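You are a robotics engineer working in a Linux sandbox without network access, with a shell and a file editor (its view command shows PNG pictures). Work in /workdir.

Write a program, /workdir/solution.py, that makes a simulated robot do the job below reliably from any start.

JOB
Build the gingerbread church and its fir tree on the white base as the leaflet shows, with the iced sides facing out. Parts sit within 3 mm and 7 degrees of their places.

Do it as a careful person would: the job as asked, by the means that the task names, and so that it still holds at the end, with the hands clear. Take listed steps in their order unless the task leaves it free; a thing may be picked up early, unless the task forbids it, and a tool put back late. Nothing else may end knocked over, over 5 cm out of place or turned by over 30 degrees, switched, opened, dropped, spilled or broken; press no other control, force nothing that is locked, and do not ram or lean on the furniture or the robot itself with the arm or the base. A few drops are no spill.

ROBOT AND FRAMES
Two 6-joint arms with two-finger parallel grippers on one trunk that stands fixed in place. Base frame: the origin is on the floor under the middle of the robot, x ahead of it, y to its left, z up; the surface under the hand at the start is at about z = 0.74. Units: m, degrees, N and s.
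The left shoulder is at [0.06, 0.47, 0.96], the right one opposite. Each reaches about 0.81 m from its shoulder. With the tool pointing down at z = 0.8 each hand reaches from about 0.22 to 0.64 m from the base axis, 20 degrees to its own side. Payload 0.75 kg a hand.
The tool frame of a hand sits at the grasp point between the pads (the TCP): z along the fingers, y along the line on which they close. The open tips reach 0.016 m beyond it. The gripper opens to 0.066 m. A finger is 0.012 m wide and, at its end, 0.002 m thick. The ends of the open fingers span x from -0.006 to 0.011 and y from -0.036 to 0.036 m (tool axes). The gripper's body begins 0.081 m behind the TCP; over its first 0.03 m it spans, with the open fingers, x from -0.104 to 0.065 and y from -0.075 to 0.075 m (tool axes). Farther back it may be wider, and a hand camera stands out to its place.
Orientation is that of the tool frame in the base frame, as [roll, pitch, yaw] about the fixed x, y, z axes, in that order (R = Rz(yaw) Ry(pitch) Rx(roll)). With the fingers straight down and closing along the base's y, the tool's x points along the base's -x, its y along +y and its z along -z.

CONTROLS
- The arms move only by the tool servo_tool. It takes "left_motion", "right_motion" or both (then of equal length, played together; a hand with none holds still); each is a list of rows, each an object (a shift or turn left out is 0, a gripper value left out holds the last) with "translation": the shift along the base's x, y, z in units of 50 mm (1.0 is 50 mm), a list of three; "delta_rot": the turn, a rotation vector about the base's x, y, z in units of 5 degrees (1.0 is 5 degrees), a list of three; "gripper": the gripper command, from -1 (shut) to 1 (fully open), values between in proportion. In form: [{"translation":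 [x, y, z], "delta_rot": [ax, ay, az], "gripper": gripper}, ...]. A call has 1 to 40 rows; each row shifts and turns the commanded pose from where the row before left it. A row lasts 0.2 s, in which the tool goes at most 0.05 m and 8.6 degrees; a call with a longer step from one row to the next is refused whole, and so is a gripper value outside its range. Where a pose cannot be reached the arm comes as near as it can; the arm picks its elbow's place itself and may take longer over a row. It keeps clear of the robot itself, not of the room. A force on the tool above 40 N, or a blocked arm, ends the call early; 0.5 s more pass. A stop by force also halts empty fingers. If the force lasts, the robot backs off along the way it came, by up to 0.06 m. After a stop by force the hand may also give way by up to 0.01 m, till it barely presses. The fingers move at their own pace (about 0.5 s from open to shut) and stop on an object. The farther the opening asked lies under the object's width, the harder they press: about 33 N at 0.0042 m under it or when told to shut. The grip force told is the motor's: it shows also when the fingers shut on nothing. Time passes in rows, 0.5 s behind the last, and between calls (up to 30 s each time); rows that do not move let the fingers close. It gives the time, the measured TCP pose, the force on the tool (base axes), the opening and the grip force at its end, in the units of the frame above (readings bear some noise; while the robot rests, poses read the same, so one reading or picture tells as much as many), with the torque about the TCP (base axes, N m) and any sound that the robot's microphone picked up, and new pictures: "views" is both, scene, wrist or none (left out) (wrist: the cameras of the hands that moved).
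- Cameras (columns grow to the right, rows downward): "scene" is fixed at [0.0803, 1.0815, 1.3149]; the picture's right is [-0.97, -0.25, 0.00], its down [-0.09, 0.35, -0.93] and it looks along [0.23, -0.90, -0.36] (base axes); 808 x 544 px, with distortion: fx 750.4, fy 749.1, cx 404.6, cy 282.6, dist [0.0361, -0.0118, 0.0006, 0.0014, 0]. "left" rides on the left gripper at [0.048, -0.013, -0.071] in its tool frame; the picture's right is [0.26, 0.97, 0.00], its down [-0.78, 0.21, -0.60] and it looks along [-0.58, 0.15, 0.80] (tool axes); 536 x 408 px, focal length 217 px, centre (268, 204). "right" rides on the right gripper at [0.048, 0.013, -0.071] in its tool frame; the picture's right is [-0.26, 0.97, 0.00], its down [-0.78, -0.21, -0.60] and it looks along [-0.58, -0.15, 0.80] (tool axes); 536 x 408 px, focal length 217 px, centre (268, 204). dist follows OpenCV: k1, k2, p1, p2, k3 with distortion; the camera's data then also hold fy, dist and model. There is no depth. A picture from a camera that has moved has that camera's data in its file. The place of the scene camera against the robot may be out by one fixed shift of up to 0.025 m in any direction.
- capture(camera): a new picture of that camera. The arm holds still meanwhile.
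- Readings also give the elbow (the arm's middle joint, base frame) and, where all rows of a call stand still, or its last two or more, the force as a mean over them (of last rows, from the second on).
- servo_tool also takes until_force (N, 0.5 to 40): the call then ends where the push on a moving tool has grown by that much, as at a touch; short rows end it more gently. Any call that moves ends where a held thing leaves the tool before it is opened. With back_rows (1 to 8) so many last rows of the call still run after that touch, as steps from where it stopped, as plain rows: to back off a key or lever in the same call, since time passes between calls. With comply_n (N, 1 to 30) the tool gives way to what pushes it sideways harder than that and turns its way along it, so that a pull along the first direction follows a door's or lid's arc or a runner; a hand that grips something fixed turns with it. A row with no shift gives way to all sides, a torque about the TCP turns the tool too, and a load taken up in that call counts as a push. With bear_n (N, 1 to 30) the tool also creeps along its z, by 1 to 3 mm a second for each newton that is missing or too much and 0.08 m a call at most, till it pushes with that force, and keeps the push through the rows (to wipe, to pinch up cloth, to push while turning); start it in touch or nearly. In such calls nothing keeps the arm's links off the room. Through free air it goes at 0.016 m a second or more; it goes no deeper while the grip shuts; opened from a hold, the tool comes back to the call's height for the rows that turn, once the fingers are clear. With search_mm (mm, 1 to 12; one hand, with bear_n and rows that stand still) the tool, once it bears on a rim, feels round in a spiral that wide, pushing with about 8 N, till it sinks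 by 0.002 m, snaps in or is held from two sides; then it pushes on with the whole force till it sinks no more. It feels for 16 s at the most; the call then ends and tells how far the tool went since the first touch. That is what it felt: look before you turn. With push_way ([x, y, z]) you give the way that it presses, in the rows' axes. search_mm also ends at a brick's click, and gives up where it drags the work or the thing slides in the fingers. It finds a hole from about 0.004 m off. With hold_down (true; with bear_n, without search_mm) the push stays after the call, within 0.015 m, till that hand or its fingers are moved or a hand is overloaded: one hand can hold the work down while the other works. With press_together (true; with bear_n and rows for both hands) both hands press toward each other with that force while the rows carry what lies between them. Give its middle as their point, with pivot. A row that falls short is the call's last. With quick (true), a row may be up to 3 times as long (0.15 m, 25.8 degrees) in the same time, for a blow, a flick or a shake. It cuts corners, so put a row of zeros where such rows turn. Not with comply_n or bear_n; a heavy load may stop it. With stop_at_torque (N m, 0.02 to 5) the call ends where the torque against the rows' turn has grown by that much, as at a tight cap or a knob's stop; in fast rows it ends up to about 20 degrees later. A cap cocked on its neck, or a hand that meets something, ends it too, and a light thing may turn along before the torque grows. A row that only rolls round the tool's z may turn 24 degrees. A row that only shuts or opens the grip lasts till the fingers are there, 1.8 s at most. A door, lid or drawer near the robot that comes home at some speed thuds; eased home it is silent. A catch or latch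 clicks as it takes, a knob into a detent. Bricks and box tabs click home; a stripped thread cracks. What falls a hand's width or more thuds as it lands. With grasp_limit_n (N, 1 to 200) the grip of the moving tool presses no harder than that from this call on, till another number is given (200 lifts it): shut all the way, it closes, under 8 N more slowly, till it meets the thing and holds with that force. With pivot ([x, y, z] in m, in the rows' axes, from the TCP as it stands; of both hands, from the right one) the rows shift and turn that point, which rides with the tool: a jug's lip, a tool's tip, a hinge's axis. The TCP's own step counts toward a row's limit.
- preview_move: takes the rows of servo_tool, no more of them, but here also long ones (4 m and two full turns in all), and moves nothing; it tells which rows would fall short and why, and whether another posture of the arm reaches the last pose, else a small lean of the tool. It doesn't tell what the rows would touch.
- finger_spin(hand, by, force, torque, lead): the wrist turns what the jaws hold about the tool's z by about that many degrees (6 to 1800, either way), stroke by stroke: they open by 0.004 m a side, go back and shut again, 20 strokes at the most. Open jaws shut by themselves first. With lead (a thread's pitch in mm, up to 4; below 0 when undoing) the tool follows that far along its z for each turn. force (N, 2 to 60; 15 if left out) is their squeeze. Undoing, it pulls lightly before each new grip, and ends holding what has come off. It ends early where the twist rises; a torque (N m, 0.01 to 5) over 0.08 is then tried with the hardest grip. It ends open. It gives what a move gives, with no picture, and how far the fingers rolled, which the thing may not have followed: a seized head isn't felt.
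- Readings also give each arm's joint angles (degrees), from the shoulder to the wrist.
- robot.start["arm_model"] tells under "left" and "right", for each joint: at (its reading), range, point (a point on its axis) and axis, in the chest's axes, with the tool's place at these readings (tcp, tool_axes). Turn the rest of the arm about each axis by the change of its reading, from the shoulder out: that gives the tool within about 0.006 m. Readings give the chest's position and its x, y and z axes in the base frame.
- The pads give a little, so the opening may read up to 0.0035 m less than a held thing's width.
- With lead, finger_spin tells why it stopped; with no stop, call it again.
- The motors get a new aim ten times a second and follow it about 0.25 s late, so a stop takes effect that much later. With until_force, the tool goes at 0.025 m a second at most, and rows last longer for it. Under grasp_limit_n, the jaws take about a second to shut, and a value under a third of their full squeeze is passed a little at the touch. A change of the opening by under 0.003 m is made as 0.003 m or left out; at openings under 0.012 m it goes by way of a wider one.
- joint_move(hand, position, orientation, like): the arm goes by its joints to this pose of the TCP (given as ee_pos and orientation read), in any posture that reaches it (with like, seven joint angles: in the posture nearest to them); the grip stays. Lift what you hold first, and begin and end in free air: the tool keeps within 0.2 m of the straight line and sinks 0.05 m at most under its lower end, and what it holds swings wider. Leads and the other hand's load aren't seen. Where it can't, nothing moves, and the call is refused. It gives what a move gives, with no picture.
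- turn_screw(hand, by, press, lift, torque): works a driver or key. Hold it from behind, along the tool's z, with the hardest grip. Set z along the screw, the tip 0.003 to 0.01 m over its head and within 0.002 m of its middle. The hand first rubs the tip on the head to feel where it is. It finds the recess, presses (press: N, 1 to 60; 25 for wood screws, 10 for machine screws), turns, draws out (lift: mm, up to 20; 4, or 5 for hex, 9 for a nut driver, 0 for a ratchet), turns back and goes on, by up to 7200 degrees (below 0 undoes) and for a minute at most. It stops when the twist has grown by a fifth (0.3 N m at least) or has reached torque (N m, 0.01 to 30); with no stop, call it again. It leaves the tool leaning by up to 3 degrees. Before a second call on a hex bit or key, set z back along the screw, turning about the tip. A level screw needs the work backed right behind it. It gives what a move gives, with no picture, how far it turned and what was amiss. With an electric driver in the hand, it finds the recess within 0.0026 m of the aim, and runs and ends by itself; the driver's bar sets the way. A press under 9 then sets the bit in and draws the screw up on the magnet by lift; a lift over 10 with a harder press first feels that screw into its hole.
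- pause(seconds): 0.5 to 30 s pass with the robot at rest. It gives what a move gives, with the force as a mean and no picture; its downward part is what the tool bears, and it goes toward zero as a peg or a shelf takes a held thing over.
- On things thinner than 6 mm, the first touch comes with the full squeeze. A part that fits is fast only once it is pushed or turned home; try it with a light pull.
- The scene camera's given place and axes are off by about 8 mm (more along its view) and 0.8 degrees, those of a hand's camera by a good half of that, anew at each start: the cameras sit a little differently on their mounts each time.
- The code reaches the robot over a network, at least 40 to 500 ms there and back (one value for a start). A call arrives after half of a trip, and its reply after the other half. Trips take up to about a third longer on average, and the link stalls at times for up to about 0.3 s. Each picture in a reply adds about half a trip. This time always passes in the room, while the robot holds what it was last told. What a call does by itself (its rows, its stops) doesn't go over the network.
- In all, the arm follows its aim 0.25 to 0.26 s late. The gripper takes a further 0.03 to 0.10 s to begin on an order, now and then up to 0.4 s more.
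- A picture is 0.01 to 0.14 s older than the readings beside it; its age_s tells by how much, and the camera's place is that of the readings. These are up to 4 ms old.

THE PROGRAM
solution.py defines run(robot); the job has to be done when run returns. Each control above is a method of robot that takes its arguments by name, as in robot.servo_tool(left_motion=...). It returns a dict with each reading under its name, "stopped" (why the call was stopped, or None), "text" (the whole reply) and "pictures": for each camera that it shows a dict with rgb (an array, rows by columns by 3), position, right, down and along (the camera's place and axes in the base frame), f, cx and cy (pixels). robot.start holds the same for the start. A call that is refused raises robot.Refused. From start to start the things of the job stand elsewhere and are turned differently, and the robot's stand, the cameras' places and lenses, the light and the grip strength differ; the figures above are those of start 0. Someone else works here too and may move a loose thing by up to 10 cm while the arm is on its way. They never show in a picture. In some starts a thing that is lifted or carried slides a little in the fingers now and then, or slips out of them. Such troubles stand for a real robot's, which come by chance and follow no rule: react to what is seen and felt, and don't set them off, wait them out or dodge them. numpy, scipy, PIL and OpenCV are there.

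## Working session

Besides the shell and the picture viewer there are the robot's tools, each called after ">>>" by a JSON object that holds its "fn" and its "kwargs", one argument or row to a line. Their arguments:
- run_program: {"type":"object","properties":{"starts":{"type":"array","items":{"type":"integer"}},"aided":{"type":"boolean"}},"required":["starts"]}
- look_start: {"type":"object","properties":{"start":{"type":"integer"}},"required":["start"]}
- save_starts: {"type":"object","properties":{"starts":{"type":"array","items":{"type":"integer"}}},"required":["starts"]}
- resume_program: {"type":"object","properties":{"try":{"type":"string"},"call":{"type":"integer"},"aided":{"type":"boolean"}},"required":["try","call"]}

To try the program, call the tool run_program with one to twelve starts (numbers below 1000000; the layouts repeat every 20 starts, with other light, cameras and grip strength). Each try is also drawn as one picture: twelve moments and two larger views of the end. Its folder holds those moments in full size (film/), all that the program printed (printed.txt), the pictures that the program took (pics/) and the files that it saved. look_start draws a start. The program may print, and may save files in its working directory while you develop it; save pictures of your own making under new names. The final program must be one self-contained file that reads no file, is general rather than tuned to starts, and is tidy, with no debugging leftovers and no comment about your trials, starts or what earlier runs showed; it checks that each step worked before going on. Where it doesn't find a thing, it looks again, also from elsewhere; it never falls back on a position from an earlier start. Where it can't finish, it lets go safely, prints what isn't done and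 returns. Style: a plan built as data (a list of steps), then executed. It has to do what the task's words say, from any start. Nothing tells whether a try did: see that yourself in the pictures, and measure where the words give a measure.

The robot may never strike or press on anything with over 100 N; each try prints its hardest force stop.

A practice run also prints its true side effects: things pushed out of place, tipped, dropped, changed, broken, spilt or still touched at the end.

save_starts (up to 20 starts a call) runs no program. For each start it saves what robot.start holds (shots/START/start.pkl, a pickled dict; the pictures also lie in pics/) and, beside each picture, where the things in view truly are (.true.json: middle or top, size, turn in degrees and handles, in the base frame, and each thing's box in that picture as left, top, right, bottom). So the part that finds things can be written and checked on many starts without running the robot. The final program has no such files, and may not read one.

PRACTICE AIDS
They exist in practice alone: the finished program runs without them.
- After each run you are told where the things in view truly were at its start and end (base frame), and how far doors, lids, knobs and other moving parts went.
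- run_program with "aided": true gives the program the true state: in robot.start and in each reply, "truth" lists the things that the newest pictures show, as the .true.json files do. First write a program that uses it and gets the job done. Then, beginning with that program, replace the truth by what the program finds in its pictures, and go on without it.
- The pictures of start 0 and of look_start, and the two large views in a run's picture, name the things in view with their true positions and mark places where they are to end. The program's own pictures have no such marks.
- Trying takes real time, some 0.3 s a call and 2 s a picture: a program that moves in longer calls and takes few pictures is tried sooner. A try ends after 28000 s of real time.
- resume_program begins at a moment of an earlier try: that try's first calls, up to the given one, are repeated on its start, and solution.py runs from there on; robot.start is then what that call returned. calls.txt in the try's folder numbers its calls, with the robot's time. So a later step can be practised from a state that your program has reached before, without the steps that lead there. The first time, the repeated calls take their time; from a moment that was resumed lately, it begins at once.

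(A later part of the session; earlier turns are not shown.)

```bash
cd /workdir && cat src/k_skills.py
```

```text
from j_find import *  # DEV

# ---------------------------------------------------------------- taking, passing on and placing

# shape: what is placed; anchor: the shape that it goes on; place: its pose on that; turns: yaws that do equally well;
# ways: rows of poses (against the place) that it may come in by; rim: how high it would sit if it missed its socket;
# release: where its place leaves it play, the pose (against the place) at which it is lined up and let go
Step = namedtuple("Step", "shape anchor place turns ways rim release", defaults=[None])
IN_GROOVE = spread((3, 0.7, 0.6), 0.8)  # the doubt about a part that has dropped into a groove


def check_seen(thing):
    if thing.area > 150 and thing.alike + 50 / thing.area < (0.45 if thing.match > 0.15 else 0.8):
        raise Lost(thing, "is not where it was")


def squeezed(part, arm):
    """The part as it looks in the grip: a little thinner between the fingers."""
    axis, middle = inv(part.local)[:3, 1], part.shape.middle
    thinner = np.eye(3) - (0.02 + 0.0006 * arm.squeeze) * np.outer(axis, axis)
    return Mesh(moved(part.shape.mesh.faces, pose(middle, thinner) @ pose(-middle)))


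def shut(arm, part, grip):
    """Closes on the part no harder than it takes, and ties the part to the hand."""
    bite = grip.bite
    for allowance in (1, 0.8, 0.5, 0):
        arm.move(opening=grip.width - bite, rest=3)
        note("shut", bite, arm.opening, arm.squeeze)  # DEV
        if arm.squeeze > max(allowance * grip.force, 2 * EMPTY):
            break
        bite += min(0.1 + (1.1 * grip.force - arm.squeeze) / 8, 0.3 * grip.bite)
        arm.move(opening=slackened(grip), rest=2)
    else:
        raise Lost(part, "was not between the fingers")
    if arm.opening > grip.width + 2:
        arm.move(opening=grip.opening, rest=2)
        raise Lost(part, "does not lie between the fingers as it should")
    hold = inv(part.pose) @ arm.pose @ pose(PAD)
    part.attach(arm)
    part.unsettle(spread((0.3, 1.0, 0.3), (2.0, 0.7, 1.5)), hold)
    square = 0.8 if grip.flat else 50
    arm.world.pin(part, arm, pose(PAD), inv(grip.tool), spread((50, 0.3, 50), (square, 50, square)))
    arm.held, part.mesh = part, squeezed(part, arm)


def grasp(arm, part, grip):
    arm.grip, planned = grip, part.local @ grip.tool

    def check_there():
        check_seen(part)
        if part.edges > 600 and (part.match < 0.05 or part.alike < 0.72):
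            raise Lost(part, "does not lie as it seemed to")
        if norm(gap(part.local @ grip.tool, planned)[:3]) > 10:
            raise Trouble(f"the {part.name} has moved")

    travel(arm, backed(part.pose @ grip.tool), grip.opening, look=part)
    check_there()
    arm.move(arm.straight(backed(part.pose @ grip.tool, 30), backed(part.pose @ grip.tool, 1)), look=part, pace=0.4)
    check_there()
    note("grasp", gap(arm.pose, part.pose @ grip.tool))  # DEV
    arm.settle(part.pose @ grip.tool)
    shut(arm, part, grip)


def pick(arm, part, grip):
    make_room(arm, arm.joints_for(shifted(part.pose @ grip.tool, [0 * UP, LIFT * UP])))
    grasp(arm, part, grip)
    arm.move(arm.straight(raised(arm.pose, part)), pace=0.2, look=True)


def let_go(arm, parent=None, groove=None):
    """Opens the hand and draws it back; the part stays with the parent, or with the other hand.

    groove: a pose on the parent into which the part drops, except along its length.
    """
    part, arm.held = arm.held, None
    if parent:
        part.attach(parent)
        part.mesh = part.shape.mesh
        part.unsettle(spread(1.5, 2.5), pose(part.shape.boxes[0, 0]))
        arm.world.jostle()
    if groove is not None:
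        part.put(parent, parent.pose @ groove @ at((inv(groove) @ part.local)[0, 3], 0), IN_GROOVE)
    arm.move([arm.q], slackened(arm.grip), rest=1, touching=True)
    arm.move(arm.straight(backed(arm.pose)), pace=0.4, look=parent and part)


def lead(arm, places, **how):
    """Moves the held part straight through these poses."""
    arm.move(arm.straight(*[place @ inv(arm.held.local) for place in places]), **how)


def hover(arm, target):
    """Brings the held part to rest at a pose."""
    for _ in range(4):
        lead(arm, [target], pace=0.08)
        off = gap(arm.held.pose, target)
        note("hover", off[:3], arm.force)  # DEV
        if norm(off[:2]) < 1.6 and abs(off[2]) < 2:
            return


def size_up(part, eyes):
    """Looks at a part with one camera after the other for as long as that shifts it."""
    for eye in (eyes[::-1] * 2)[:4]:
        before = part.local
        eye.look(part)
        if max(misplacement(part, part.parent.pose @ before)) < 2:
            return


def feel_in(arm, home, rim, eyes):
    """Lowers the held part in short presses; where it lands on the rim, lifts it and aims anew."""
    part, chance = arm.held, np.random.default_rng(0)
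    firm = 7.4 + 0.09 * arm.grip.force  # newtons felt plus millimetres of lag that mean it goes no deeper

    def height():
        return part.pose[2, 3] - home()[2, 3]

    top = rim
    for misses in range(24):
        aside = chance.uniform(-1, 1, 2) * min(0.1 * misses, 1.5)
        hover(arm, shifted(home(), (*aside, top + 3)))
        aim = top - 3.5
        while True:
            lead(arm, [shifted(home(), (*aside, aim))], pace=0.06, touching=True)
            note("peck", misses, aside, untwist(inv(home()) @ part.pose), aim, arm.force, arm.squeeze)  # DEV
            if arm.force[2] + height() - aim > firm or height() - aim > 7 or height() < 0.5:
                break
            aim = min(aim - 1.5, max(height() - (3.5 if height() > rim - 5 else 7), -2.5))
        arm.world.jostle()
        if height() < max(rim - 4, 3.5) or misses % 3 == 1:
            if misses % 6 == 4:
                part.unsettle(play_of(part).near / 2, play_of(part).pivot)
                arm.look()
            size_up(part, eyes)
            note("seen", untwist(inv(home()) @ part.pose))  # DEV
            if height() < 2 + 0.3 * min(misses, 0.8 * rim):
                return
        top = height()
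    raise Trouble(f"the {part.name} does not go into its place")


def set_down(arm, place):
    """Puts the held part back on its stand or down on the mat."""
    part = arm.held
    on_stand = part.stand and norm(gap(place, part.stand.pose)[:2]) < 5
    support, rim = (part.stand, part.stand.shape.size[2]) if on_stand else (arm.world.things[0], 4)
    local = inv(support.pose) @ place
    travel(arm, shifted(place, UP * LIFT) @ inv(part.local), look=True)
    lead(arm, [shifted(support.pose @ local, UP * (rim + 4))], pace=0.3)
    feel_in(arm, lambda: support.pose @ local, rim, [arm])
    let_go(arm, support)


def pass_on(move):
    """Leaves the part to the taker, from hand to hand or by putting it down."""
    if move.in_air:
        travel(move.arm, move.meeting @ inv(move.part.local), look=True)
        grasp(move.taker, move.part, move.second)
        let_go(move.arm)
        park(move.arm)
    else:
        set_down(move.arm, move.meeting)
        pick(move.taker, move.part, move.second)


def offset(part, home):
    """The way from where the middle of a part belongs to where it is."""
    return apply(part.pose, part.shape.middle) - apply(home, part.shape.middle)


def misplacement(part, home):
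    """How far a part is from where it belongs, in millimetres and degrees."""
    turn = rotvec(home[:3, :3].T @ part.pose[:3, :3]) * ([0, 1, 1] if part.shape is STICK else 1)
    return norm(offset(part, home)), norm(turn) / DEG


def line_up(arm, target):
    """Brings the held part to rest exactly where it is to be let go."""
    for attempt in range(10):
        arm.world.jostle()
        lead(arm, [target()], pace=0.1, look=attempt % 4 == 0 and arm.held.shape is not STICK)
        off = offset(arm.held, target())
        note("line", untwist(inv(target()) @ arm.held.pose), arm.force)  # DEV
        if attempt and norm(off) > 6:
            raise Trouble(f"the {arm.held.name} does not line up with its place")
        if max(norm(off[:2]), abs(off[2]) / 2, misplacement(arm.held, target())[1] / 2) < 0.5 + 0.07 * attempt:
            return


def watch(arm, part, stops):
    """Has the free arm look from the side at a part that the other will lead through these poses."""
    outline = box_balls(part.shape, stops[-2])[:, :3]
    lower = outline[outline[:, 2] < outline[:, 2].min() + 50]
    sides = [stops[-1][:3, :3] @ (0.55 * x, y, 0) + 0.65 * UP for x, y in product((-1, 1), repeat=2)]
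    tool = viewpoint(arm, lower[::len(lower) // 14 + 1], sides, 150,
                     [*(stops @ inv(part.local)), backed(stops[-1] @ inv(part.local))])
    if tool is None or part.shape is STICK:  # from the side it is white on the white leaflet
        park(arm)
        return []
    if norm(gap(tool, arm.pose)) > 1:
        travel(arm, tool, WIDEST)
    return [arm]


def gauge(arm, stick):
    """Looks down on the stick with both ends in view, as only they show how far along its groove it lies."""
    tool = viewpoint(arm, apply(stick.pose, [(-65, 0, 5), (65, 0, 5)]), [UP], 170, [parking(arm.other)])
    if tool is not None:
        travel(arm, tool, WIDEST, look=True)
        slides = pose(np.outer(np.linspace(-16, 16, 65), (1, 0, 0)))
        worth = Palette(arm.view, arm.camera.pose, stick, 700).worth(stick.pose @ slides)
        stick.local = stick.local @ slides[np.convolve(worth, np.ones(5), "same").argmax()]
        note("gauge", stick.local[:3, 3])  # DEV
        stick.unsettle(spread((2, 0, 0), 0))
        arm.study()
    return tool is not None


def nearest_turn(part, step, anchor):
    turns = [at(0, 0, 0, yaw) for yaw in step.turns]
    return max(turns, key=lambda turn: (anchor.pose @ step.place @ turn)[:3, 0] @ part.pose[:3, 0])


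def sign_off(part, step, anchor, failures):
    """Counts the step as done if the part sits in its place; one with play may yet be slid sideways."""
    local = step.place @ nearest_turn(part, step, anchor)
    sideways = 1 if step.release is None else 0.15 if part.shape is STICK else 0.55
    off = offset(part, anchor.pose @ local) * (sideways, sideways, 1)
    if norm(off) < 3.5 + 0.2 * failures and misplacement(part, anchor.pose @ local)[1] < 6:
        part.attach(anchor)
        part.placed, part.due, part.snug = step, anchor.due @ local, step.release is None
        play = 0.5 if part.snug else 2.0
        part.world.pin(part, anchor, step.place, local, spread((play, play, 0.3), (0.7, 0.3, 1)))
    return part.placed


def leave(arm, step, anchor, release, witness):
    """Lets go of a part in its place and makes sure that it has stayed there."""
    part, turn = arm.held, nearest_turn(arm.held, step, anchor)
    local = step.place @ turn
    if release is not None:
        try:
            line_up(arm, lambda: arm.world.the(BASE).pose @ anchor.due @ step.place @ release @ turn)
        except Lost as slip:  # from here it can only drop into its place
            print(f"Mishap: {slip} at its place.")
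            arm.held = part
    let_go(arm, anchor, None if step.rim else local)
    if part.shape is STICK:
        gauge(arm, part)
    elif witness is not arm and max(misplacement(part, anchor.pose @ local)) > 1.2:
        witness.look(part)
    note("PLACED", part.name, untwist(inv(anchor.pose @ local) @ part.pose), offset(part, arm.world.the(BASE).pose @ anchor.due @ local))  # DEV
    check_seen(part)
    if not sign_off(part, step, anchor, len(arm.failed)):
        shift, angle = misplacement(part, anchor.pose @ local)
        raise Trouble(f"the {part.name} sits {shift:.0f} mm and {angle:.0f} degrees off")


def place(arm, step, anchor, yaw, way):
    part, turn = arm.held, at(0, 0, 0, yaw)

    def home():
        return anchor.pose @ step.place @ turn

    first, *way = [inv(turn) @ stop @ turn for stop in way]
    travel(arm, home() @ first @ inv(part.local), look=part)
    eyes = [arm] + watch(arm.other, part, home() @ [first, *way, np.eye(4)])
    if part.match < 0.35:
        size_up(part, eyes)
    lead(arm, home() @ [first, way[0]], pace=0.35)
    size_up(part, eyes)
    check_seen(anchor)
    if way[1:]:
        lead(arm, home() @ way[1:], pace=0.3, look=part)
    note("above", untwist(inv(home()) @ part.pose))  # DEV
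    if step.rim:
        feel_in(arm, lambda: home() @ pose(rotation=way[-1][:3, :3]), step.rim, eyes)
    leave(arm, step, anchor, step.release, eyes[-1])


def ways_of(step, anchor):
    last = np.eye(4) if step.rim else step.release
    return np.array([anchor.pose @ step.place @ np.array([*way, last]) @ at(0, 0, 0, yaw)
                     for yaw, way in product(step.turns, step.ways)])


def carry_out(step, arms):
    """Fetches a part for the step and places it."""
    anchor = arms[0].world.the(step.anchor)
    parts = [thing for thing in anchor.world.things if thing.shape is step.shape and not thing.placed]
    parts = [part for part in parts if part.parent is anchor or part.haunts] or parts
    if not any(arm.held for arm in arms) and sign_off(parts[0], step, anchor, 0):
        return
    for _ in range(4):
        move = best_transfer(arms, parts, ways_of(step, anchor))
        note("transfer", move)  # DEV
        if not move.arm.held:
            pick(move.arm, move.part, move.grip)
        if move.meeting is None:
            return place(move.arm, step, anchor, *list(product(step.turns, step.ways))[move.way])
        pass_on(move)
    raise Trouble(f"no grip suits the {step.shape.name}")


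def true_up(arms):
    """Slides back each placed part that a close look shows to have strayed within its play, the lowest first."""
    world = arms[0].world

    def strayed(part, tolerance):
        return part.placed and not part.snug and norm(offset(part, world.the(BASE).pose @ part.due)[:2]) > tolerance

    for attempt, part in product(range(3), sorted(world.things, key=lambda thing: thing.pose[2, 3])):
        tolerance = 1.9 + 0.3 * attempt
        if not strayed(part, tolerance):
            continue
        note("EVENT strayed", part.name, offset(part, world.the(BASE).pose @ part.due))  # DEV
        step, release, anchor, grips = part.placed, part.placed.release, part.parent, GRIPS[part.shape]
        costs = np.vstack([taking_costs(arm, part, [part.pose], grips) for arm in arms]) + [grip.cost for grip in grips]
        if costs.min() < np.inf:
            arm, grip = list(product(arms, grips))[costs.argmin()]
            park(arm.other)
            world.jostle()
            if part.shape is STICK:  # it is slid without lifting, by fingertips that stay off the roofs
                gauge(arm, part)
                grip, release = grip._replace(tool=backed(grip.tool, 1.6 - 0.8 * attempt)), at(0, 0, 1)
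            else:
                travel(arm, backed(part.pose @ grip.tool), grip.opening, look=part)
            if strayed(part, tolerance):
                part.placed = False
                grasp(arm, part, grip)
                leave(arm, step, anchor, release, arm)


def look_over(arms):
    """Makes sure from both sides that all that was placed is still there."""
    world = arms[0].world
    for arm in arms:
        park(arm.other)
        if glance(arm, world.the(BASE).pose[:2, 3], (-0.6, 0.7 * SIDE[arm.hand], 1), 330):
            note("over", *[(t.name, int(t.area), float(t.alike), t.match) for t in world.things if t.placed])  # DEV
            for thing in world.things:
                if thing.placed:
                    check_seen(thing)


# ---------------------------------------------------------------- after a mishap


def withdraw(arm):
    """Gets a hand that is close to something clear: straight up with a part, straight back without."""
    if Obstacles(arm).gaps(arm.q[None], loaded_balls(arm))[0] < 8:
        arm.move(arm.straight(raised(arm.pose, arm.held) if arm.held else backed(arm.pose)), pace=0.3, look=True)


def get_clear(arms):
    """Settles which hand holds the part, if any, and gets both clear of the work."""
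    for arm in arms:
        if arm.grip:
            arm.failed.append(arm.grip)
            if not arm.held and arm.opening < slackened(arm.grip) - 3:
                arm.move(opening=slackened(arm.grip), rest=2)
    for arm in arms:
        if arm.held and arm.held.parent is not arm:
            if arm.other.held:
                let_go(arm)
            else:
                arm.held.attach(arm)
    for arm in sorted(arms, key=lambda arm: arm.held is not None):
        with suppress(Trouble):
            withdraw(arm)


def lies_at(stick, place, arm):
    """Whether the stick lies in this groove or cradle, where its colour tells more than its edges."""
    stick.put(stick.world.the(BASE), place, IN_GROOVE)
    return gauge(arm, stick) and stick.alike > 0.8


def find_again(arms, lost, step):
    """Looks for what has gone missing: first around where it was, then everywhere."""
    world, free, spots = arms[0].world, [arm for arm in arms if not arm.held], []
    if lost in world.things and not any(arm.held is lost for arm in arms):
        homes = [t.pose @ step.place for t in world.things if t.shape is step.anchor and lost.shape is step.shape]
        homes += list(resting_places(lost)) if lost.stand else []
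        homes = [home for home in homes if norm(gap(home, lost.pose)[:2]) < 60]
        spots = [lost.pose[:2, 3] + aside for aside in ((0, -70), (50, 0), (0, 70), (-50, 0))]
        lost.haunts, lost.mesh, lost.placed = [lost.pose, *homes], lost.shape.mesh, lost.shape is BASE
        if not (lost.shape is STICK and homes and lies_at(lost, homes[0], nearer(free, spots[1]))):
            world.things.remove(lost)
            world.missing.append(lost)
    for where in (spots, world.spots):
        search(free, where)


def put_away(arm):
    """Sets down a part that cannot be placed: on its stand if that is in reach, or else on the mat."""
    part = arm.held
    for places in (resting_places(part), *[free_places(part, lie) for lie in (*lies(part.shape), np.eye(4))]):
        costs = taking_costs(arm, part, places, [present_grip(arm)])[:, 0]
        if costs.min() < np.inf:
            with suppress(Trouble):
                set_down(arm, places[costs.argmin()])
            if not arm.held:
                return
            withdraw(arm)
```

```bash
cd /workdir && cat src/h_arm.py src/l_main.py
```

```text
from g_world import *  # DEV

# ---------------------------------------------------------------- driving an arm

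STICTION = np.array([0.14, 0.82, 0.3, 0.03, 0.05, 0.0]) * DEG  # how far each joint's aim has to lead it
SAG = np.array([0, -0.175, -0.07, -0.6, -0.5, 0]) * DEG  # and how much farther for each N m that it bears
PAD = np.array([4.0, 0.0, 10.0])  # the middle of the fingers' hold, in the tool's frame
EMPTY = 1.5  # newtons of squeeze under which the fingers hold nothing


class Trouble(Exception):
    """A step did not come out as it should."""


class Lost(Trouble):
    """A thing is not where it was believed to be."""

    def __init__(self, thing, how):
        super().__init__(f"the {thing.name} {how}")
        self.thing = thing


def between(path, shift=30.0, turn=6.0):
    """Joint angles along a path, in steps of at most so many millimetres and degrees."""
    out = []
    for a, b in zip(path, path[1:]):
        tools = chain("left", np.linspace(a, b, 7))[0]
        far = np.linalg.norm(np.diff(tools[:, :3], axis=0), axis=1).sum(0)
        count = int(max(far[3] / shift, norm(far[:3]) / np.sqrt(2) / (turn * DEG))) + 1
        out += list(np.linspace(a, b, count + 1)[1:])
    return np.array(out).reshape(-1, 6)


def play_of(thing):
    """How a thing can move by itself: between the fingers, over the mat, along its groove or in its socket."""
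    if isinstance(thing.parent, Arm):
        near, far = ((3, 0.5, 1), (18, 0, 3)) if thing.shape is STICK else ((3, 0.5, 3), (18, 0, 18))
        return Play(inv(thing.local) @ pose(PAD), spread(near, (2, 8, 2)), spread(far, (0, 25, 0)))
    if thing.parent.shape is MAT:
        return Play(thing.level(), spread((15, 15, 0), (0, 0, 10)), spread((40, 40, 0), (0, 0, 30)))
    if thing.shape is STICK:
        return Play(np.eye(4), spread((4, 1, 0.2), (0, 0.2, 1)), spread((12, 3, 0), (0, 0, 2)))
    return Play(pose(thing.shape.boxes[0, 0]), spread(4, 6), spread(8, 8))


class Arm(ArmModel):
    def __init__(self, robot, world, hand):
        super().__init__(world, hand)
        self.robot, self.other, self.view = robot, None, None
        self.held, self.grip, self.failed = None, None, []  # failed: the grips of attempts that went wrong
        self.read(robot.start)
        self.halt()

    def halt(self):
        """Takes the arm to be at rest where it is."""
        self.wanted, self.lead = self.q, np.zeros(6)
        self.aim, self.unsure = self.q + SAG * gravity_torques(self.hand, self.q), 20.0  # the command, and its doubt

    def read(self, reply):
        self.reply = reply
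        if self.hand in reply["pictures"]:
            self.view = View(reply["pictures"][self.hand])
        turn = Rotation.from_euler("xyz", reply[self.hand + "_orientation"], degrees=True)
        self.moved_to(joints(self.hand, pose(np.array(reply[self.hand + "_ee_pos"]) * 1000, turn.as_matrix())))
        self.opening = reply[self.hand + "_grip_width"] * 1000
        self.squeeze = reply[self.hand + "_grip_force"]
        self.force = np.array(reply[self.hand + "_wrist_force"])

    def rows(self, path, pace):
        """Rows along a path of joint angles, eased at its ends, with each aim ahead of its joint by the stiction."""
        stops = [self.wanted, *between([self.wanted, *path], 44 * pace, 7.8 * min(1.0, 1.5 * pace))]
        if len(stops) > 2 and pace > 0.15:
            ending = np.outer([0.55, 0.85, 1], stops[-1] - stops[-2]) + stops[-2]
            stops = [stops[0], 0.6 * stops[0] + 0.4 * stops[1], *stops[1:-1], *ending]
        rows = []
        for q in stops[1:]:
            self.lead = np.clip(self.lead + 20 * (q - self.wanted), -STICTION, STICTION)
            last, self.wanted, self.aim = self.aim, q, q + self.lead + SAG * gravity_torques(self.hand, q)
            step = gap(*chain(self.hand, [self.aim, last])[0])
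            count = int(max(norm(step[:3]) / 49.5, norm(step[3:]) / (8.5 * DEG))) + 1
            rows += [{"translation": (step[:3] / 50 / count).tolist(),
                      "delta_rot": (step[3:] / DEG / 5 / count).tolist()} for _ in range(count)]
        return rows

    def move(self, path=(), opening=None, look=None, pace=1.0, rest=0, touching=False):
        """Follows a path of joint angles, then looks at a thing (or, with True, at whatever is there)."""
        self.unsure += 0.1 + np.abs(np.diff([self.wanted, *path], axis=0)).sum(0).max() / (6 * DEG)
        rows = self.rows(path, pace) + [{} for _ in range(rest if len(path) else max(rest, 1))]
        if opening is not None:
            rows[0]["gripper"] = float(np.clip(2 * opening / WIDEST - 1, -1, 1))
        while rows:
            some, rows = rows[:40], rows[40:]
            views = "wrist" if look and not rows else "none"
            self.read(self.robot.servo_tool(**{self.hand + "_motion": some}, views=views))
            short = not rows and norm(gap(*chain(self.hand, [self.wanted, self.q])[0])[:3]) > (18 if touching else 11)
            stopped = short or self.reply["stopped"] or "commanded pose" in self.reply["text"]
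            if stopped:
                note("STOP", short, self.reply["stopped"], self.reply["text"][:300])  # DEV
                self.other.read(self.reply)
                self.other.halt()
                self.halt()
            for arm in (self, self.other):
                if arm.held and arm.squeeze < EMPTY:
                    part, arm.held = arm.held, None
                    raise Lost(part, "slipped out of the fingers")
            if stopped and len(path):
                raise Trouble(f"the {self.hand} arm was stopped")
        HOOK[1](self, len(path), pace, touching)  # DEV
        if len(path) and not touching:
            gain = self.unsure / (self.unsure + 1 + 6 * pace)
            self.aim, self.unsure = self.aim - gain * (self.wanted - self.q), (1 - gain) * self.unsure
        if not touching:
            self.wanted = self.q
        if look:
            self.study(self.held if look is True else look)

    def look(self, thing=True):
        self.move(look=thing, touching=True)

    def study(self, thing=None):
        """Fits the model to the newest picture of this hand's camera, allowing for the thing to have shifted."""
        self.other.read(self.reply)
        self.view.hide_hands(self.camera.pose, (self, self.other))
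        self.world.explain(self.view, self, thing, thing and play_of(thing))
        if thing and isinstance(thing.parent, Arm):
            thing.unsettle(spread((0.15, 0.05, 0.15), (0.3, 0.3, 0.2)), play_of(thing).pivot)

    def straight(self, *tools):
        """Joint angles that lead the tool straight through these poses."""
        path, last = [], self.tool_at(self.wanted)
        for tool in tools:
            step = gap(tool, last)
            count = int(max(norm(step[:3]) / 20, norm(step[3:]) / (6 * DEG))) + 1
            path += [pose(last[:3, 3] + step[:3] * k / count, rot(step[3:] * k / count) @ last[:3, :3])
                     for k in range(1, count + 1)]
            last = tool
        path = self.joints_for(np.array(path))
        if leeway(path).min() < -9 or np.abs(np.diff([self.wanted, *path], axis=0)).max() > 60 * DEG:
            raise Trouble(f"the {self.hand} hand cannot reach there")
        return path

    def settle(self, tool):
        """Nudges the tool until its readings put it at the pose."""
        for _ in range(3):
            off = gap(tool, self.pose)
            if norm(off[:3]) < 1.5 and norm(off[3:]) < 1.5 * DEG:
                return
            self.move(self.straight(tool), pace=0.1)
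from k_skills import *  # DEV

# ---------------------------------------------------------------- the plan, in the leaflet's order

PITCH = 35.6 * DEG  # of the roofs
ONE_WAY, BOTH_WAYS = (0,), (0, 180)
INTO_SLOT = [[at(0, 0, 42), at(0, 0, 20)]]
BETWEEN_GABLES = [[at(0, 0, 82, yaw), at(0, 0, 26, yaw), at(0, 0, 20)] for yaw in (-25, 25)]
AGAINST_TOWER = [[at(0, -22, 45), pose((0, -4, 20), rx(1.2 * DEG))]]
JUST_ABOVE = at(0, 0, 1.3)

PLAN = [
    Step(GABLE, BASE, at(NAVE - 61, 0, FLOOR, -90), ONE_WAY, INTO_SLOT, TAB),
    Step(GABLE, BASE, at(NAVE + 61, 0, FLOOR, 90), ONE_WAY, INTO_SLOT, TAB),
    Step(LONG_WALL, BASE, at(NAVE, 41, FLOOR, 180), ONE_WAY, BETWEEN_GABLES, TAB),
    Step(LONG_WALL, BASE, at(NAVE, -41, FLOOR, 0), ONE_WAY, BETWEEN_GABLES, TAB),
    Step(NARROW_WALL, BASE, at(TOWER + 23, 0, FLOOR, 90), ONE_WAY, [[at(0, 15, 42), at(0, 0, 20)]], TAB),
    Step(NARROW_WALL, BASE, at(TOWER - 23, 0, FLOOR, -90), ONE_WAY, INTO_SLOT, TAB),
    Step(WIDE_WALL, BASE, at(TOWER, 26, FLOOR, 180), ONE_WAY, AGAINST_TOWER, TAB),
    Step(WIDE_WALL, BASE, at(TOWER, -26, FLOOR, 0), ONE_WAY, AGAINST_TOWER, TAB),
    *[Step(ROOF, BASE, at(NAVE, 0, 0, yaw) @ pose((0, -28, 90), rx(PITCH)), BOTH_WAYS,
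           [[at(0, 0, 35), at(0, 2, 13)]], 0, at(0, 1.2, 1.5)) for yaw in (180, 0)],
    Step(STICK, BASE, at(NAVE, 0, 116.8), BOTH_WAYS, [[at(8, 0, 35), at(2, 0, 16)]], 0, at(0, 0, 5.5)),
    Step(LID, BASE, at(TOWER, 0, 126), BOTH_WAYS, [[at(0, 0, 35), at(0, 0, 15)]], 7, JUST_ABOVE),
    Step(TREE_FOOT, BASE, at(*TREE, FLOOR, 90), BOTH_WAYS, INTO_SLOT, TAB),
    Step(SPIRE_FOOT, LID, at(0, 0, 7.5, 90), BOTH_WAYS, [[at(0, 0, 35), at(0, 0, 16)]], 7.5, JUST_ABOVE),
    Step(TREE_TOP, TREE_FOOT, at(0, 0, TAB, 90), BOTH_WAYS, [[at(0, 0, 70), at(0, 0, 48)]], 20),
    Step(SPIRE_TOP, SPIRE_FOOT, at(0, 0, 7.5, 90), BOTH_WAYS, [[at(0, 0, 75), at(0, 0, 55)]], 23, JUST_ABOVE),
]
ATTEMPTS = 6  # at any one step


def unfinished(world):
    return [step for step in PLAN if not any(thing.placed is step for thing in world.things)]


def build(arms):
    """Works through the plan; after a mishap it gets clear, finds what was lost and tries the step again."""
    world, mishaps = arms[0].world, []
    take_stock(arms, [step.shape for step in PLAN])
    while unfinished(world) or mishaps:
        HOOK[2](arms, mishaps)  # DEV
        try:
            if mishaps:
                get_clear(arms)
                find_again(arms, getattr(mishaps[-1], "thing", None), (unfinished(world) or PLAN)[0])
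            if world.missing:
                raise Trouble(f"the {world.missing[0].name} is nowhere to be seen")
            for step in unfinished(world)[:1]:
                carry_out(step, arms)
            true_up(arms)
            if not unfinished(world):
                look_over(arms)
            mishaps, arms[0].failed, arms[1].failed = [], [], []
        except Trouble as trouble:
            note("TROUBLE", trouble)  # DEV
            print(f"Mishap: {trouble}.")
            mishaps.append(trouble)
            if len(mishaps) == ATTEMPTS:
                raise


def run(robot):
    world = World()
    arms = [Arm(robot, world, hand) for hand in SIDE]
    arms[1].other, arms[0].other = arms
    try:
        build(arms)
    except (Trouble, robot.Refused) as trouble:
        print(f"Stopped: {trouble}. Not in place:", ", ".join(step.shape.name for step in unfinished(world)))
        with suppress(Trouble):
            get_clear(arms)
    for arm in sorted(arms, key=lambda arm: arm.held is not None):
        with suppress(Trouble):
            if arm.held:
                put_away(arm)
            park(arm)
```

```bash
cd /workdir && cat src/i_plan.py
```

```text
from h_arm import *  # DEV

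# ---------------------------------------------------------------- finding free ways and good grips

ROOM = 22.0  # kept around everything on the way
STAND_OFF = 40.0  # from here the open hand goes straight to its grip
LIFT = 28.0  # a part is drawn straight up this far
TALLEST = 130.0  # a part that is not yet found may reach this high anywhere
ROBOT_FRONT = 182.0
ROBOT_STAND = at(ROBOT_FRONT - 200, 0, 632), (200, 1000, 200)


def box_balls(shape, frame):
    """Small balls along the edges of a shape's boxes."""
    points = []
    for middle, half in shape.boxes:
        grid = np.array(list(product(*[np.linspace(-1, 1, int(h / 9) + 2) if h > 5 else [0.0] for h in half])))
        points.append(middle + grid[np.abs(grid).max(1) == 1] * (half - 3))
    points = apply(frame, np.vstack(points))
    return np.c_[points, np.full(len(points), 4.5)]


def loaded_balls(arm, opening=None):
    """Balls for a hand and what it holds."""
    load = [box_balls(arm.held.shape, arm.held.local)] if arm.held else []
    return np.vstack([hand_balls(opening or arm.opening), *load])


def arm_balls(arm, q, balls):
    """Middles and radii of the given balls of the hand and of balls along the forearm."""
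    tool, points, _ = arm.linkage(q)
    forearm = points[:, 2:3] + np.linspace(0, 1, 7)[:, None] * (points[:, 3:4] - points[:, 2:3])
    return np.concatenate([apply(tool, balls[:, :3]), forearm], 1), np.r_[balls[:, 3], np.full(7, 38.0)]


class Obstacles:
    """The things and the robot's stand as boxes, a slope for the leaflet behind them, and the other arm."""

    def __init__(self, arm, without=(), other_at=None):
        self.arm, other = arm, arm.other
        self.boxes = [(thing.pose @ pose(middle), half) for thing in arm.world.things
                      if thing is not arm.held and thing not in without for middle, half in thing.shape.boxes]
        mat = arm.world.things[0].pose
        back = max([450] + [frame[0, 3] + np.abs(frame[0, :3]) @ half for frame, half in self.boxes[1:]])
        self.boxes.append((mat @ pose((back + 30, 0, 0), ry(-50 * DEG)) @ pose((200, 0, -100)), (200, 1000, 100)))
        self.boxes.append(ROBOT_STAND)
        if arm.world.missing:
            self.boxes.append((mat, (1000, 1000, TALLEST)))
        q = other.q[None] if other_at is None else other.joints_for(np.array(other_at))
        middles, radii = arm_balls(other, q, hand_balls(other.opening))
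        self.other = np.vstack(middles), np.tile(radii, len(q))

    def from_other(self, q, balls):
        """For each set of joint angles, how far the arm is from the other one (up to 40 mm)."""
        (middles, radii), (others, sizes) = arm_balls(self.arm, q, balls), self.other
        least = np.full(len(q), 40.0)
        near = (others.max(0) + 120 > middles.min(1)) & (others.min(0) - 120 < middles.max(1))
        for k in np.nonzero(near.all(1))[0]:
            least[k] = min(least[k], (cdist(middles[k], others) - radii[:, None] - sizes).min() - 10)
        return least

    def gaps(self, q, balls):
        """For each set of joint angles, how far the arm is from the nearest obstacle (up to 40 mm)."""
        middles, radii = arm_balls(self.arm, q, balls)
        least = self.from_other(q, balls)
        low, high = (middles - radii[:, None]).min(1) - 40, (middles + radii[:, None]).max(1) + 40
        for frame, half in self.boxes:
            reach = np.abs(frame[:3, :3]) @ half
            near = ((frame[:3, 3] + reach > low) & (frame[:3, 3] - reach < high)).all(1)
            if near.any():
                out = np.abs(apply(inv(frame), middles[near])) - half
                apart = np.linalg.norm(np.maximum(out, 0), axis=-1) + np.minimum(out.max(-1), 0)
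                least[near] = np.minimum(least[near], (apart - radii).min(1))
        return least

    def hidden(self, eyes, points):
        """For each place of a camera, the share of the points that it cannot see."""
        rays = eyes[:, None] - points
        rays /= np.linalg.norm(rays, axis=-1, keepdims=True)
        samples = (points + np.arange(10, 140, 7)[:, None, None, None] * rays).reshape(-1, 3)
        blocked = KDTree(self.other[0]).query(samples, distance_upper_bound=12)[0] < 12
        for frame, half in self.boxes:
            if norm(frame[:3, 3] - points.mean(0)) < 170 and max(half) < 200:
                blocked |= (np.abs(apply(inv(frame), samples)) < half).all(1)
        return blocked.reshape(-1, *rays.shape[:2]).any(0).mean(1)


def route(arm, goal, opening=None):
    """A path of joint angles to the goal that keeps the arm and its load clear of everything."""
    balls, obstacles, chance = loaded_balls(arm, opening), Obstacles(arm), np.random.default_rng(0)
    end_gaps = obstacles.gaps(np.array([arm.wanted, goal]), balls) - 1.5
    rise_and_fold = np.array([[0, -1, 0, 0, 1, 0], [0, -1, 1.6, 0, -0.6, 0]]) * DEG
    paths = [[arm.wanted, goal]]
    for size in np.linspace(3, 45, 500):
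        shares = np.abs(chance.normal(0, 0.12, (2, 1))) * [[1], [-1]] + [[0], [1]]
        vias = arm.wanted + shares * (goal - arm.wanted) + chance.uniform(0, size, (2, 2)) @ rise_and_fold
        vias = np.clip(vias + chance.normal(0, 0.12 * size * DEG, (2, 6)), LOWEST + 4 * DEG, HIGHEST - 4 * DEG)
        paths.append([arm.wanted, *vias, goal])
    best = (-np.inf, None)
    for path in paths:
        for shift, turn in ((60, 30), (12, 6)):
            q = between(path, shift, turn)
            tips = chain(arm.hand, np.vstack([arm.wanted, goal, q]))[0][:, :3, 3]
            needed = np.minimum(ROOM, (end_gaps + 0.25 * cdist(tips[2:], tips[:2])).min(1))
            spare = (obstacles.gaps(q, balls) - needed).min()
            if spare <= best[0]:
                break
        else:
            best = (spare, path[1:])
            if spare >= 0:
                break
    if best[0] < -8:
        raise Trouble(f"there is no free way for the {arm.hand} arm")
    return best[1]


def make_room(arm, q):
    """Parks the other arm if it is empty and in the way of these joint angles."""
    if not arm.other.held and Obstacles(arm).from_other(q, hand_balls(WIDEST)).min() < (40 if arm.held else 25):
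        park(arm.other)


def travel(arm, tool, opening=None, look=None):
    """Goes to a pose by a free way."""
    goal = arm.joints_for(tool)
    make_room(arm, between([arm.wanted, goal], 40, 20))
    arm.move(route(arm, goal, opening), opening, look)


def parking(arm):
    return pose(shoulder(arm.hand) + (190, 0, 80), DOWN)


def park(arm):
    if norm(gap(parking(arm), arm.pose)[:3]) > 40:
        arm.move(route(arm, arm.joints_for(parking(arm))))


def backed(tool, by=STAND_OFF):
    return tool @ pose((0, 0, -by))


def raised(tool, part):
    """The tool's pose once it has drawn the part up and out; the halved parts reach deepest into each other."""
    return shifted(tool, UP * LIFT * (2 if part.shape in (TREE_TOP, SPIRE_TOP) else 1))


def viewpoint(arm, points, towards, distance, other_at=None):
    """A free tool pose whose camera sees the points, as nearly as it can from one of the given directions."""
    lens, middle, towards = arm.view.lens, points.mean(0), np.array(towards, float)
    free = shrunk(hand_mask(lens, arm.camera.local, WIDEST) == 0, 22)

    def cut_off(eyes):
        pixels = lens.project((points - eyes[..., None, :3, 3]) @ eyes[..., :3, :3])
        u, v = np.moveaxis(np.clip(pixels, 0, (lens.width - 1, lens.height - 1)).astype(int), -1, 0)
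        return 1 - free[v, u].mean(-1)

    ray = lens.rays((lens.width / 2, 0.25 * lens.height))
    onto_ray = orthonormal([(1, 0, 0), np.cross(ray, (1, 0, 0)) / norm(ray), ray / norm(ray)]).T
    turns = rz(np.arange(0, 360, 20) * DEG)
    axes = (turns[:, None] @ ry(np.pi + np.arange(5, 96, 13) * DEG)).reshape(-1, 1, 3, 3)
    cameras = np.vstack([pose(middle - axes[..., 2] * (distance + farther), axes @ turns @ onto_ray)
                         for farther in (0, 35, 75, 125, 190)])
    q = arm.joints_for(cameras @ inv(arm.camera.local))
    effort = np.where(leeway(q) > 5, 0.3 * np.abs(q - arm.q).max(-1) + 0.3 * cameras[..., 2, 1], np.inf)
    effort += 3 * cut_off(cameras)
    rolls = np.arange(len(q)), effort.argmin(1)
    cameras, q, costs = np.r_[[arm.camera.pose], cameras[rolls]], np.r_[[arm.q], q[rolls]], np.r_[-0.25, effort[rolls]]
    costs[0] += 6 * cut_off(arm.camera.pose)
    sights = cameras[:, :3, 3] - middle
    costs += np.abs(np.linalg.norm(sights, axis=1) - distance) / 70
    costs += np.sqrt(8 * cdist(sights, towards, "cosine").min(1))
    some = np.argsort(costs)[:min(200, np.isfinite(costs).sum())]
    obstacles = Obstacles(arm, [arm.other.held], other_at)
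    some = some[obstacles.gaps(q[some], hand_balls(WIDEST)) > 28]
    if not len(some):
        return None
    return arm.tool_at(q[some[np.argmin(costs[some] + 4 * obstacles.hidden(cameras[some, :3, 3], points))]])


# tool: its pose in the part's frame; bite: how far under the width the fingers close; force: the least squeeze wanted
Grip = namedtuple("Grip", "tool width opening bite force flat cost")
FIRM, LIGHT = (3.1, 20.0), (1.35, 3.0)  # bite and force for a plate


def grips_at(spots, yaws, tilts, width, opening, squeeze, flat=True):
    """Grips on spots (x, y, z, cost) of a part, closing along its y turned by a yaw, leaning sideways."""
    return [Grip(pose(spot[:3], rz(yaw * DEG) @ ry(tilt * DEG) @ DOWN) @ pose(-PAD), width, opening, *squeeze, flat,
                 spot[3] + (tilt / 45) ** 2) for spot, yaw, tilt in product(spots, yaws, tilts)]


def plate_grips(*spots, tilts=range(-80, 81, 10), squeeze=FIRM):
    spots = {(x * sign, 0, z, cost) for x, z, cost in spots for sign in (-1, 1)}
    return grips_at(sorted(spots), (0, 180), tilts, 8.0, 26.0, squeeze)


def low_grips(*spots, squeeze=FIRM):
    """Grips on a plate from below and from the sides, which leave its top free."""
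    grips = plate_grips(*[(x, z, 0) for x, z in spots], tilts=range(90, 271, 18), squeeze=squeeze)
    return [grip._replace(cost=1) for grip in grips if apply(grip.tool, PAD)[0] * grip.tool[0, 2] < 10]


def edge_grips(x, z, across, width, squeeze=(5.5, 12.0)):
    """Grips from edge to edge of a plate that lies on its face, closing at an angle to its height."""
    turns = [ry((across + half) * DEG) @ rx(side * DEG) for half, side in product((0, 180), (-90, 90))]
    spots, opening = [(0, 0, 3.5, 0), (0, 0, 5, 1.5)], min(width + 16, WIDEST)
    level = grips_at(spots, [0], range(-45, 46, 15), width, opening, squeeze)
    return [grip._replace(tool=pose((x, 0, z), turn) @ grip.tool, flat=False) for turn, grip in product(turns, level)]


FALLEN_GRIPS = {
    GABLE: low_grips((0, 16), (30, 28)) + edge_grips(0, 3.5, 90, 56),
    LONG_WALL: low_grips((0, 16), (42, 26)) + edge_grips(-49, 41, 0, 58) + edge_grips(49, 41, 0, 58),
    NARROW_WALL: low_grips((0, 18), (0, 50)) + edge_grips(0, 30, 90, 42) + edge_grips(0, 90, 90, 42),
    WIDE_WALL: low_grips((0, 18), (10, 50)) + edge_grips(0, 30, 90, 54) + edge_grips(0, 90, 90, 54),
    TREE_FOOT: low_grips((0, 10)) + edge_grips(0, 3.5, 90, 30),
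    SPIRE_FOOT: low_grips((0, 10)) + edge_grips(0, 9, 90, 50),
    TREE_TOP: low_grips((13, 8), squeeze=LIGHT) + edge_grips(0, 22, 90, 47, (2.5, 4.0)),
    SPIRE_TOP: low_grips((13, 9)) + edge_grips(0, 2, 90, 50),
}
GRIPS = {
    GABLE: plate_grips((0, 78, 0), (20, 68, 0.6)),
    LONG_WALL: plate_grips((0, 52, 0), (10, 55, 0.5), (25, 55, 1.2), (44, 55, 2.5)),
    NARROW_WALL: plate_grips((0, 108, 0), (10, 116, 0.5), (8, 88, 0.4)),
    WIDE_WALL: plate_grips((0, 108, 0), (0, 117, 0.2), (7, 118, 0.4), (15, 116, 0.7), (14, 88, 0.7)),
    TREE_FOOT: plate_grips((0, 26, 0), (12, 40, 0.8)),
    SPIRE_FOOT: plate_grips((0, 23, 0), (10.5, 44, 0.8)),
    TREE_TOP: plate_grips((0, 55, 0), (0, 34, 0.5), squeeze=LIGHT),
    SPIRE_TOP: plate_grips((0, 64, 0), (0, 40, 0.5)),
    ROOF: grips_at([(0, 0, 17.5, 0)], range(0, 360, 15), range(-50, 51, 10), 20.0, 44.0, (4.3, 17.0), flat=False),
    STICK: grips_at([(0, 0, 3, 0), (-20, 0, 3, 0.7), (20, 0, 3, 0.7)], (0, 180), range(-50, 51, 10), 10.2, 28.0,
                    (1.75, 3.5)),
    LID: [grip for yaw, width, cost in ((90, 58.0, 0), (0, 64.0, 15))
          for grip in grips_at([(0, 0, 12, cost)], (yaw, yaw + 180), range(-60, 61, 10), width, WIDEST, (5.5, 16.0))],
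}


def strain(arm, part, tools, openings):
    """How ill each row of tool poses suits the arm: infinite if out of reach or not free."""
    q, obstacles = arm.joints_for(tools), Obstacles(arm, [part], other_at=[parking(arm.other)])
    spare, costs = leeway(q).min(1), np.full(len(q), np.inf)
    smooth = np.abs(np.diff(q, axis=1)).max((1, 2)) < 70 * DEG
    for opening in set(openings):
        fit = (spare > 0) & smooth & np.equal(openings, opening)
        if fit.any():
            gaps = obstacles.gaps(q[fit].reshape(-1, 6), hand_balls(opening)).reshape(fit.sum(), -1).min(1)
            costs[fit] = np.where(gaps > 0.5, 3 * np.exp(-spare[fit] / 8) + 3 * np.exp(-np.abs(gaps) / 4), np.inf)
    return costs


def mistrust(arm, grips):
    """A cost for each grip that is like those with which the arm has failed."""
    return np.array([sum(1.5 * np.exp(-(norm(rotvec(grip.tool[:3, :3].T @ bad.tool[:3, :3])) / 0.4) ** 2)
                         for bad in arm.failed) for grip in grips])


def slackened(grip):
    """The opening that lets go of a part."""
    return min(WIDEST, grip.width + 10)


def taking_costs(arm, part, places, grips):
    """The costs of taking the part, in a row for each place and a column for each grip."""
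    tools = (np.array(places)[:, None] @ np.array([grip.tool for grip in grips])).reshape(-1, 4, 4)
    tools = np.stack([backed(tools), tools, raised(tools, part)], 1)
    return strain(arm, part, tools, [grip.opening for grip in grips] * len(places)).reshape(len(places), len(grips))


def placing_costs(arm, part, ways, grips):
    """For each grip, the cost of the best of the ways into the place, and which that is."""
    tools = ways[:, None] @ np.array([grip.tool for grip in grips])[:, None]
    tools = np.concatenate([tools, backed(tools[:, :, -1:], 30)], 2)
    costs = np.array([strain(arm, part, some, [slackened(grip) for grip in grips]) for some in tools])
    return costs.min(0) + [grip.cost for grip in grips] + mistrust(arm, grips), costs.argmin(0)


def lies(shape):
    """The poses in which a shape rests on a level surface without a stand."""
    if not shape.stand:
        return [np.eye(4)]
    turns = (0,) if shape is STICK else (-90, 90) if shape.sided else (-90,)
    return [pose(UP * shape.size[1] / 2, rx(turn * DEG)) @ pose(-shape.middle) for turn in turns]


def free_places(part, lie=np.eye(4), most=300):
    """Poses on the mat, among the other things, at which the part would touch nothing."""
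    mat, *others = part.world.things
    taken = np.vstack([box_balls(thing.shape, thing.pose)[:, :2] for thing in others if thing is not part])
    tries = np.random.default_rng(0).uniform([*taken.min(0), 0], [*taken.max(0), 360], (6000, 3))
    places = mat.pose @ [at(x, y, 0, yaw) for x, y, yaw in tries[Delaunay(taken).find_simplex(tries[:, :2]) >= 0]] @ lie
    outlines = apply(places, box_balls(part.shape, np.eye(4))[:, :3])[..., :2]
    room = np.minimum(KDTree(taken).query(outlines)[0], outlines[..., 0] - ROBOT_FRONT).min(1)
    return places[room >= min(ROOM, room.max())][:most]


def resting_places(part):
    if not part.stand:
        return free_places(part)
    return part.stand.pose @ [at(0, 0, part.shape.raised, yaw) for yaw in (0, 180)]


# An arm with the grips that it could use and what each would cost.
Choice = namedtuple("Choice", "arm grips costs")
# One arm takes the part and either goes one of the ways with it or leaves it to a taker, in the air or at rest.
Transfer = namedtuple("Transfer", "cost part arm grip way meeting taker second in_air", defaults=[None] * 8)
RELAY_COST, DETOUR_COST = 2.5, 8.0


def hands_apart(first, second):
    """Whether two hands can hold a part at once with these grips."""
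    if norm(apply(first.tool, PAD) - apply(second.tool, PAD)) < 14 or first.tool[:3, 2] @ second.tool[:3, 2] > 0.6:
        return False
    balls = [hand_balls(grip.opening if grip.flat else grip.width) for grip in (first, second)]
    middles = [apply(grip.tool, own[:, :3]) for grip, own in zip((first, second), balls)]
    return (cdist(*middles) - 1.15 * (balls[0][:, 3:] + balls[1][:, 3])).min() > 5


def meeting_in_air(part, arm, first, taker, second):
    """The cost and the pose at which one hand best passes the part to the other."""
    a, b = first.tool[:3, 2], second.tool[:3, :3] @ rx(DEG) @ UP
    side, up = (b - a) * SIDE[arm.hand] / norm(b - a), -(a + b) / norm(a + b)
    yaw, roll, pitch = np.array(list(product(range(-40, 41, 20), range(-30, 31, 15), range(-60, 1, 20)))).T * DEG
    turns = rz(yaw) @ ry(pitch) @ rx(roll) @ np.array([np.cross(side, up), side, up])
    height = arm.world.things[0].pose[2, 3] + 235 + 0.5 * max(0, part.shape.size[2] - 80)
    places = np.vstack([pose((x, y, height), turns) for x, y in product((220, 300), (-70, 0, 70))])
    places = places @ pose(-apply(second.tool, PAD))
    holds = (arm, first), (taker, second)
    q = [hand.joints_for(np.stack([places @ grip.tool, backed(places @ grip.tool)], 1)) for hand, grip in holds]
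    costs = sum(3 * np.exp(-leeway(own).min(1) / 12) for own in q) + 0.3 * (1 - places[:, 2, 2])
    some = np.argsort(costs)[:8]
    costs = costs[some] + sum(taking_costs(hand, part, places[some], [grip])[:, 0] for hand, grip in holds)
    return costs.min(), places[some[costs.argmin()]]


def relay_in_air(part, giver, taker):
    """The best way to pass a part from hand to hand."""
    best, costs, tried = Transfer(np.inf), RELAY_COST + giver.costs[:, None] + taker.costs, 0
    for i, j in zip(*np.unravel_index(np.argsort(costs, None), costs.shape)):
        first, second = giver.grips[i], taker.grips[j]
        if costs[i, j] >= best.cost or tried > 12:
            break
        if hands_apart(first, second):
            tried += 1
            cost, meeting = meeting_in_air(part, giver.arm, first, taker.arm, second)
            if costs[i, j] + cost < best.cost:
                best = Transfer(costs[i, j] + cost, part, giver.arm, first, None, meeting, taker.arm, second, True)
    return best


def relay_at_rest(part, giver, taker):
    """The best way to put a part down and take it anew."""
    places, costs, grips = resting_places(part), RELAY_COST, []
    for choice in (giver, taker):
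        some = np.argsort(choice.costs)[:3000 // len(places)]
        table = choice.costs[some] + taking_costs(choice.arm, part, places, [choice.grips[k] for k in some])
        costs = costs + table.min(1)
        grips.append([choice.grips[k] for k in some[table.argmin(1)]])
    k = costs.argmin()
    return Transfer(costs[k], part, giver.arm, grips[0][k], None, places[k], taker.arm, grips[1][k], False)


def go_between(arm, shape, taker):
    """The grips with which an arm could hold a plate for the taker, who can place it."""
    grips, order = GRIPS[shape] + FALLEN_GRIPS[shape], np.argsort(taker.costs)[:40]
    costs = [next((taker.costs[k] for k in order if hands_apart(grip, taker.grips[k])), np.inf) for grip in grips]
    return Choice(arm, grips, DETOUR_COST + np.add(costs, [grip.cost + 4 * (not grip.flat) for grip in grips]))


def present_grip(arm):
    return arm.grip._replace(tool=inv(arm.held.local))


def best_transfer(arms, parts, ways):
    """The cheapest way to bring one of the parts to its place, directly or by changes of grip."""
    options, givers, shape = [Transfer(np.inf)], [], parts[0].shape

    def best():
        return min(options, key=lambda option: option.cost)

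    def add_relays(takers):
        for taker, (part, giver) in product(takers, sorted(givers, key=lambda entry: entry[1].costs.min())):
            by_hand = taker.arm is not giver.arm and shape in FALLEN_GRIPS
            for relay in [relay_in_air] * by_hand + [relay_at_rest]:
                if RELAY_COST + giver.costs.min() + taker.costs.min() + 0.5 < best().cost:
                    options.append(relay(part, giver, taker))

    holding = [(arm.held, arm) for arm in arms if arm.held]
    for part, arm in holding or product(parts, arms):
        if holding:
            grips, taking = [present_grip(arm)], np.zeros(1)
        else:
            grips = GRIPS[shape] + (FALLEN_GRIPS.get(shape, []) if part.pose[2, 2] < 0.8 else [])
            taking = taking_costs(arm, part, [part.pose], grips)[0] + mistrust(arm, grips)
        placing, way = placing_costs(arm, part, ways, grips)
        k = np.argmin(taking + placing)
        options.append(Transfer(taking[k] + placing[k], part, arm, grips[k], way[k]))
        givers.append((part, Choice(arm, grips, taking + [0.4 * grip.cost for grip in grips])))
    placers = [Choice(arm, GRIPS[shape], placing_costs(arm, parts[0], ways, GRIPS[shape])[0]) for arm in arms]
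    add_relays(placers)
    if best().cost > RELAY_COST + DETOUR_COST and shape in FALLEN_GRIPS:
        add_relays([go_between(placer.arm.other, shape, placer) for placer in placers])
    if best().cost == np.inf:
        raise Lost(parts[0], "cannot be brought to its place by either arm")
    return best()
```

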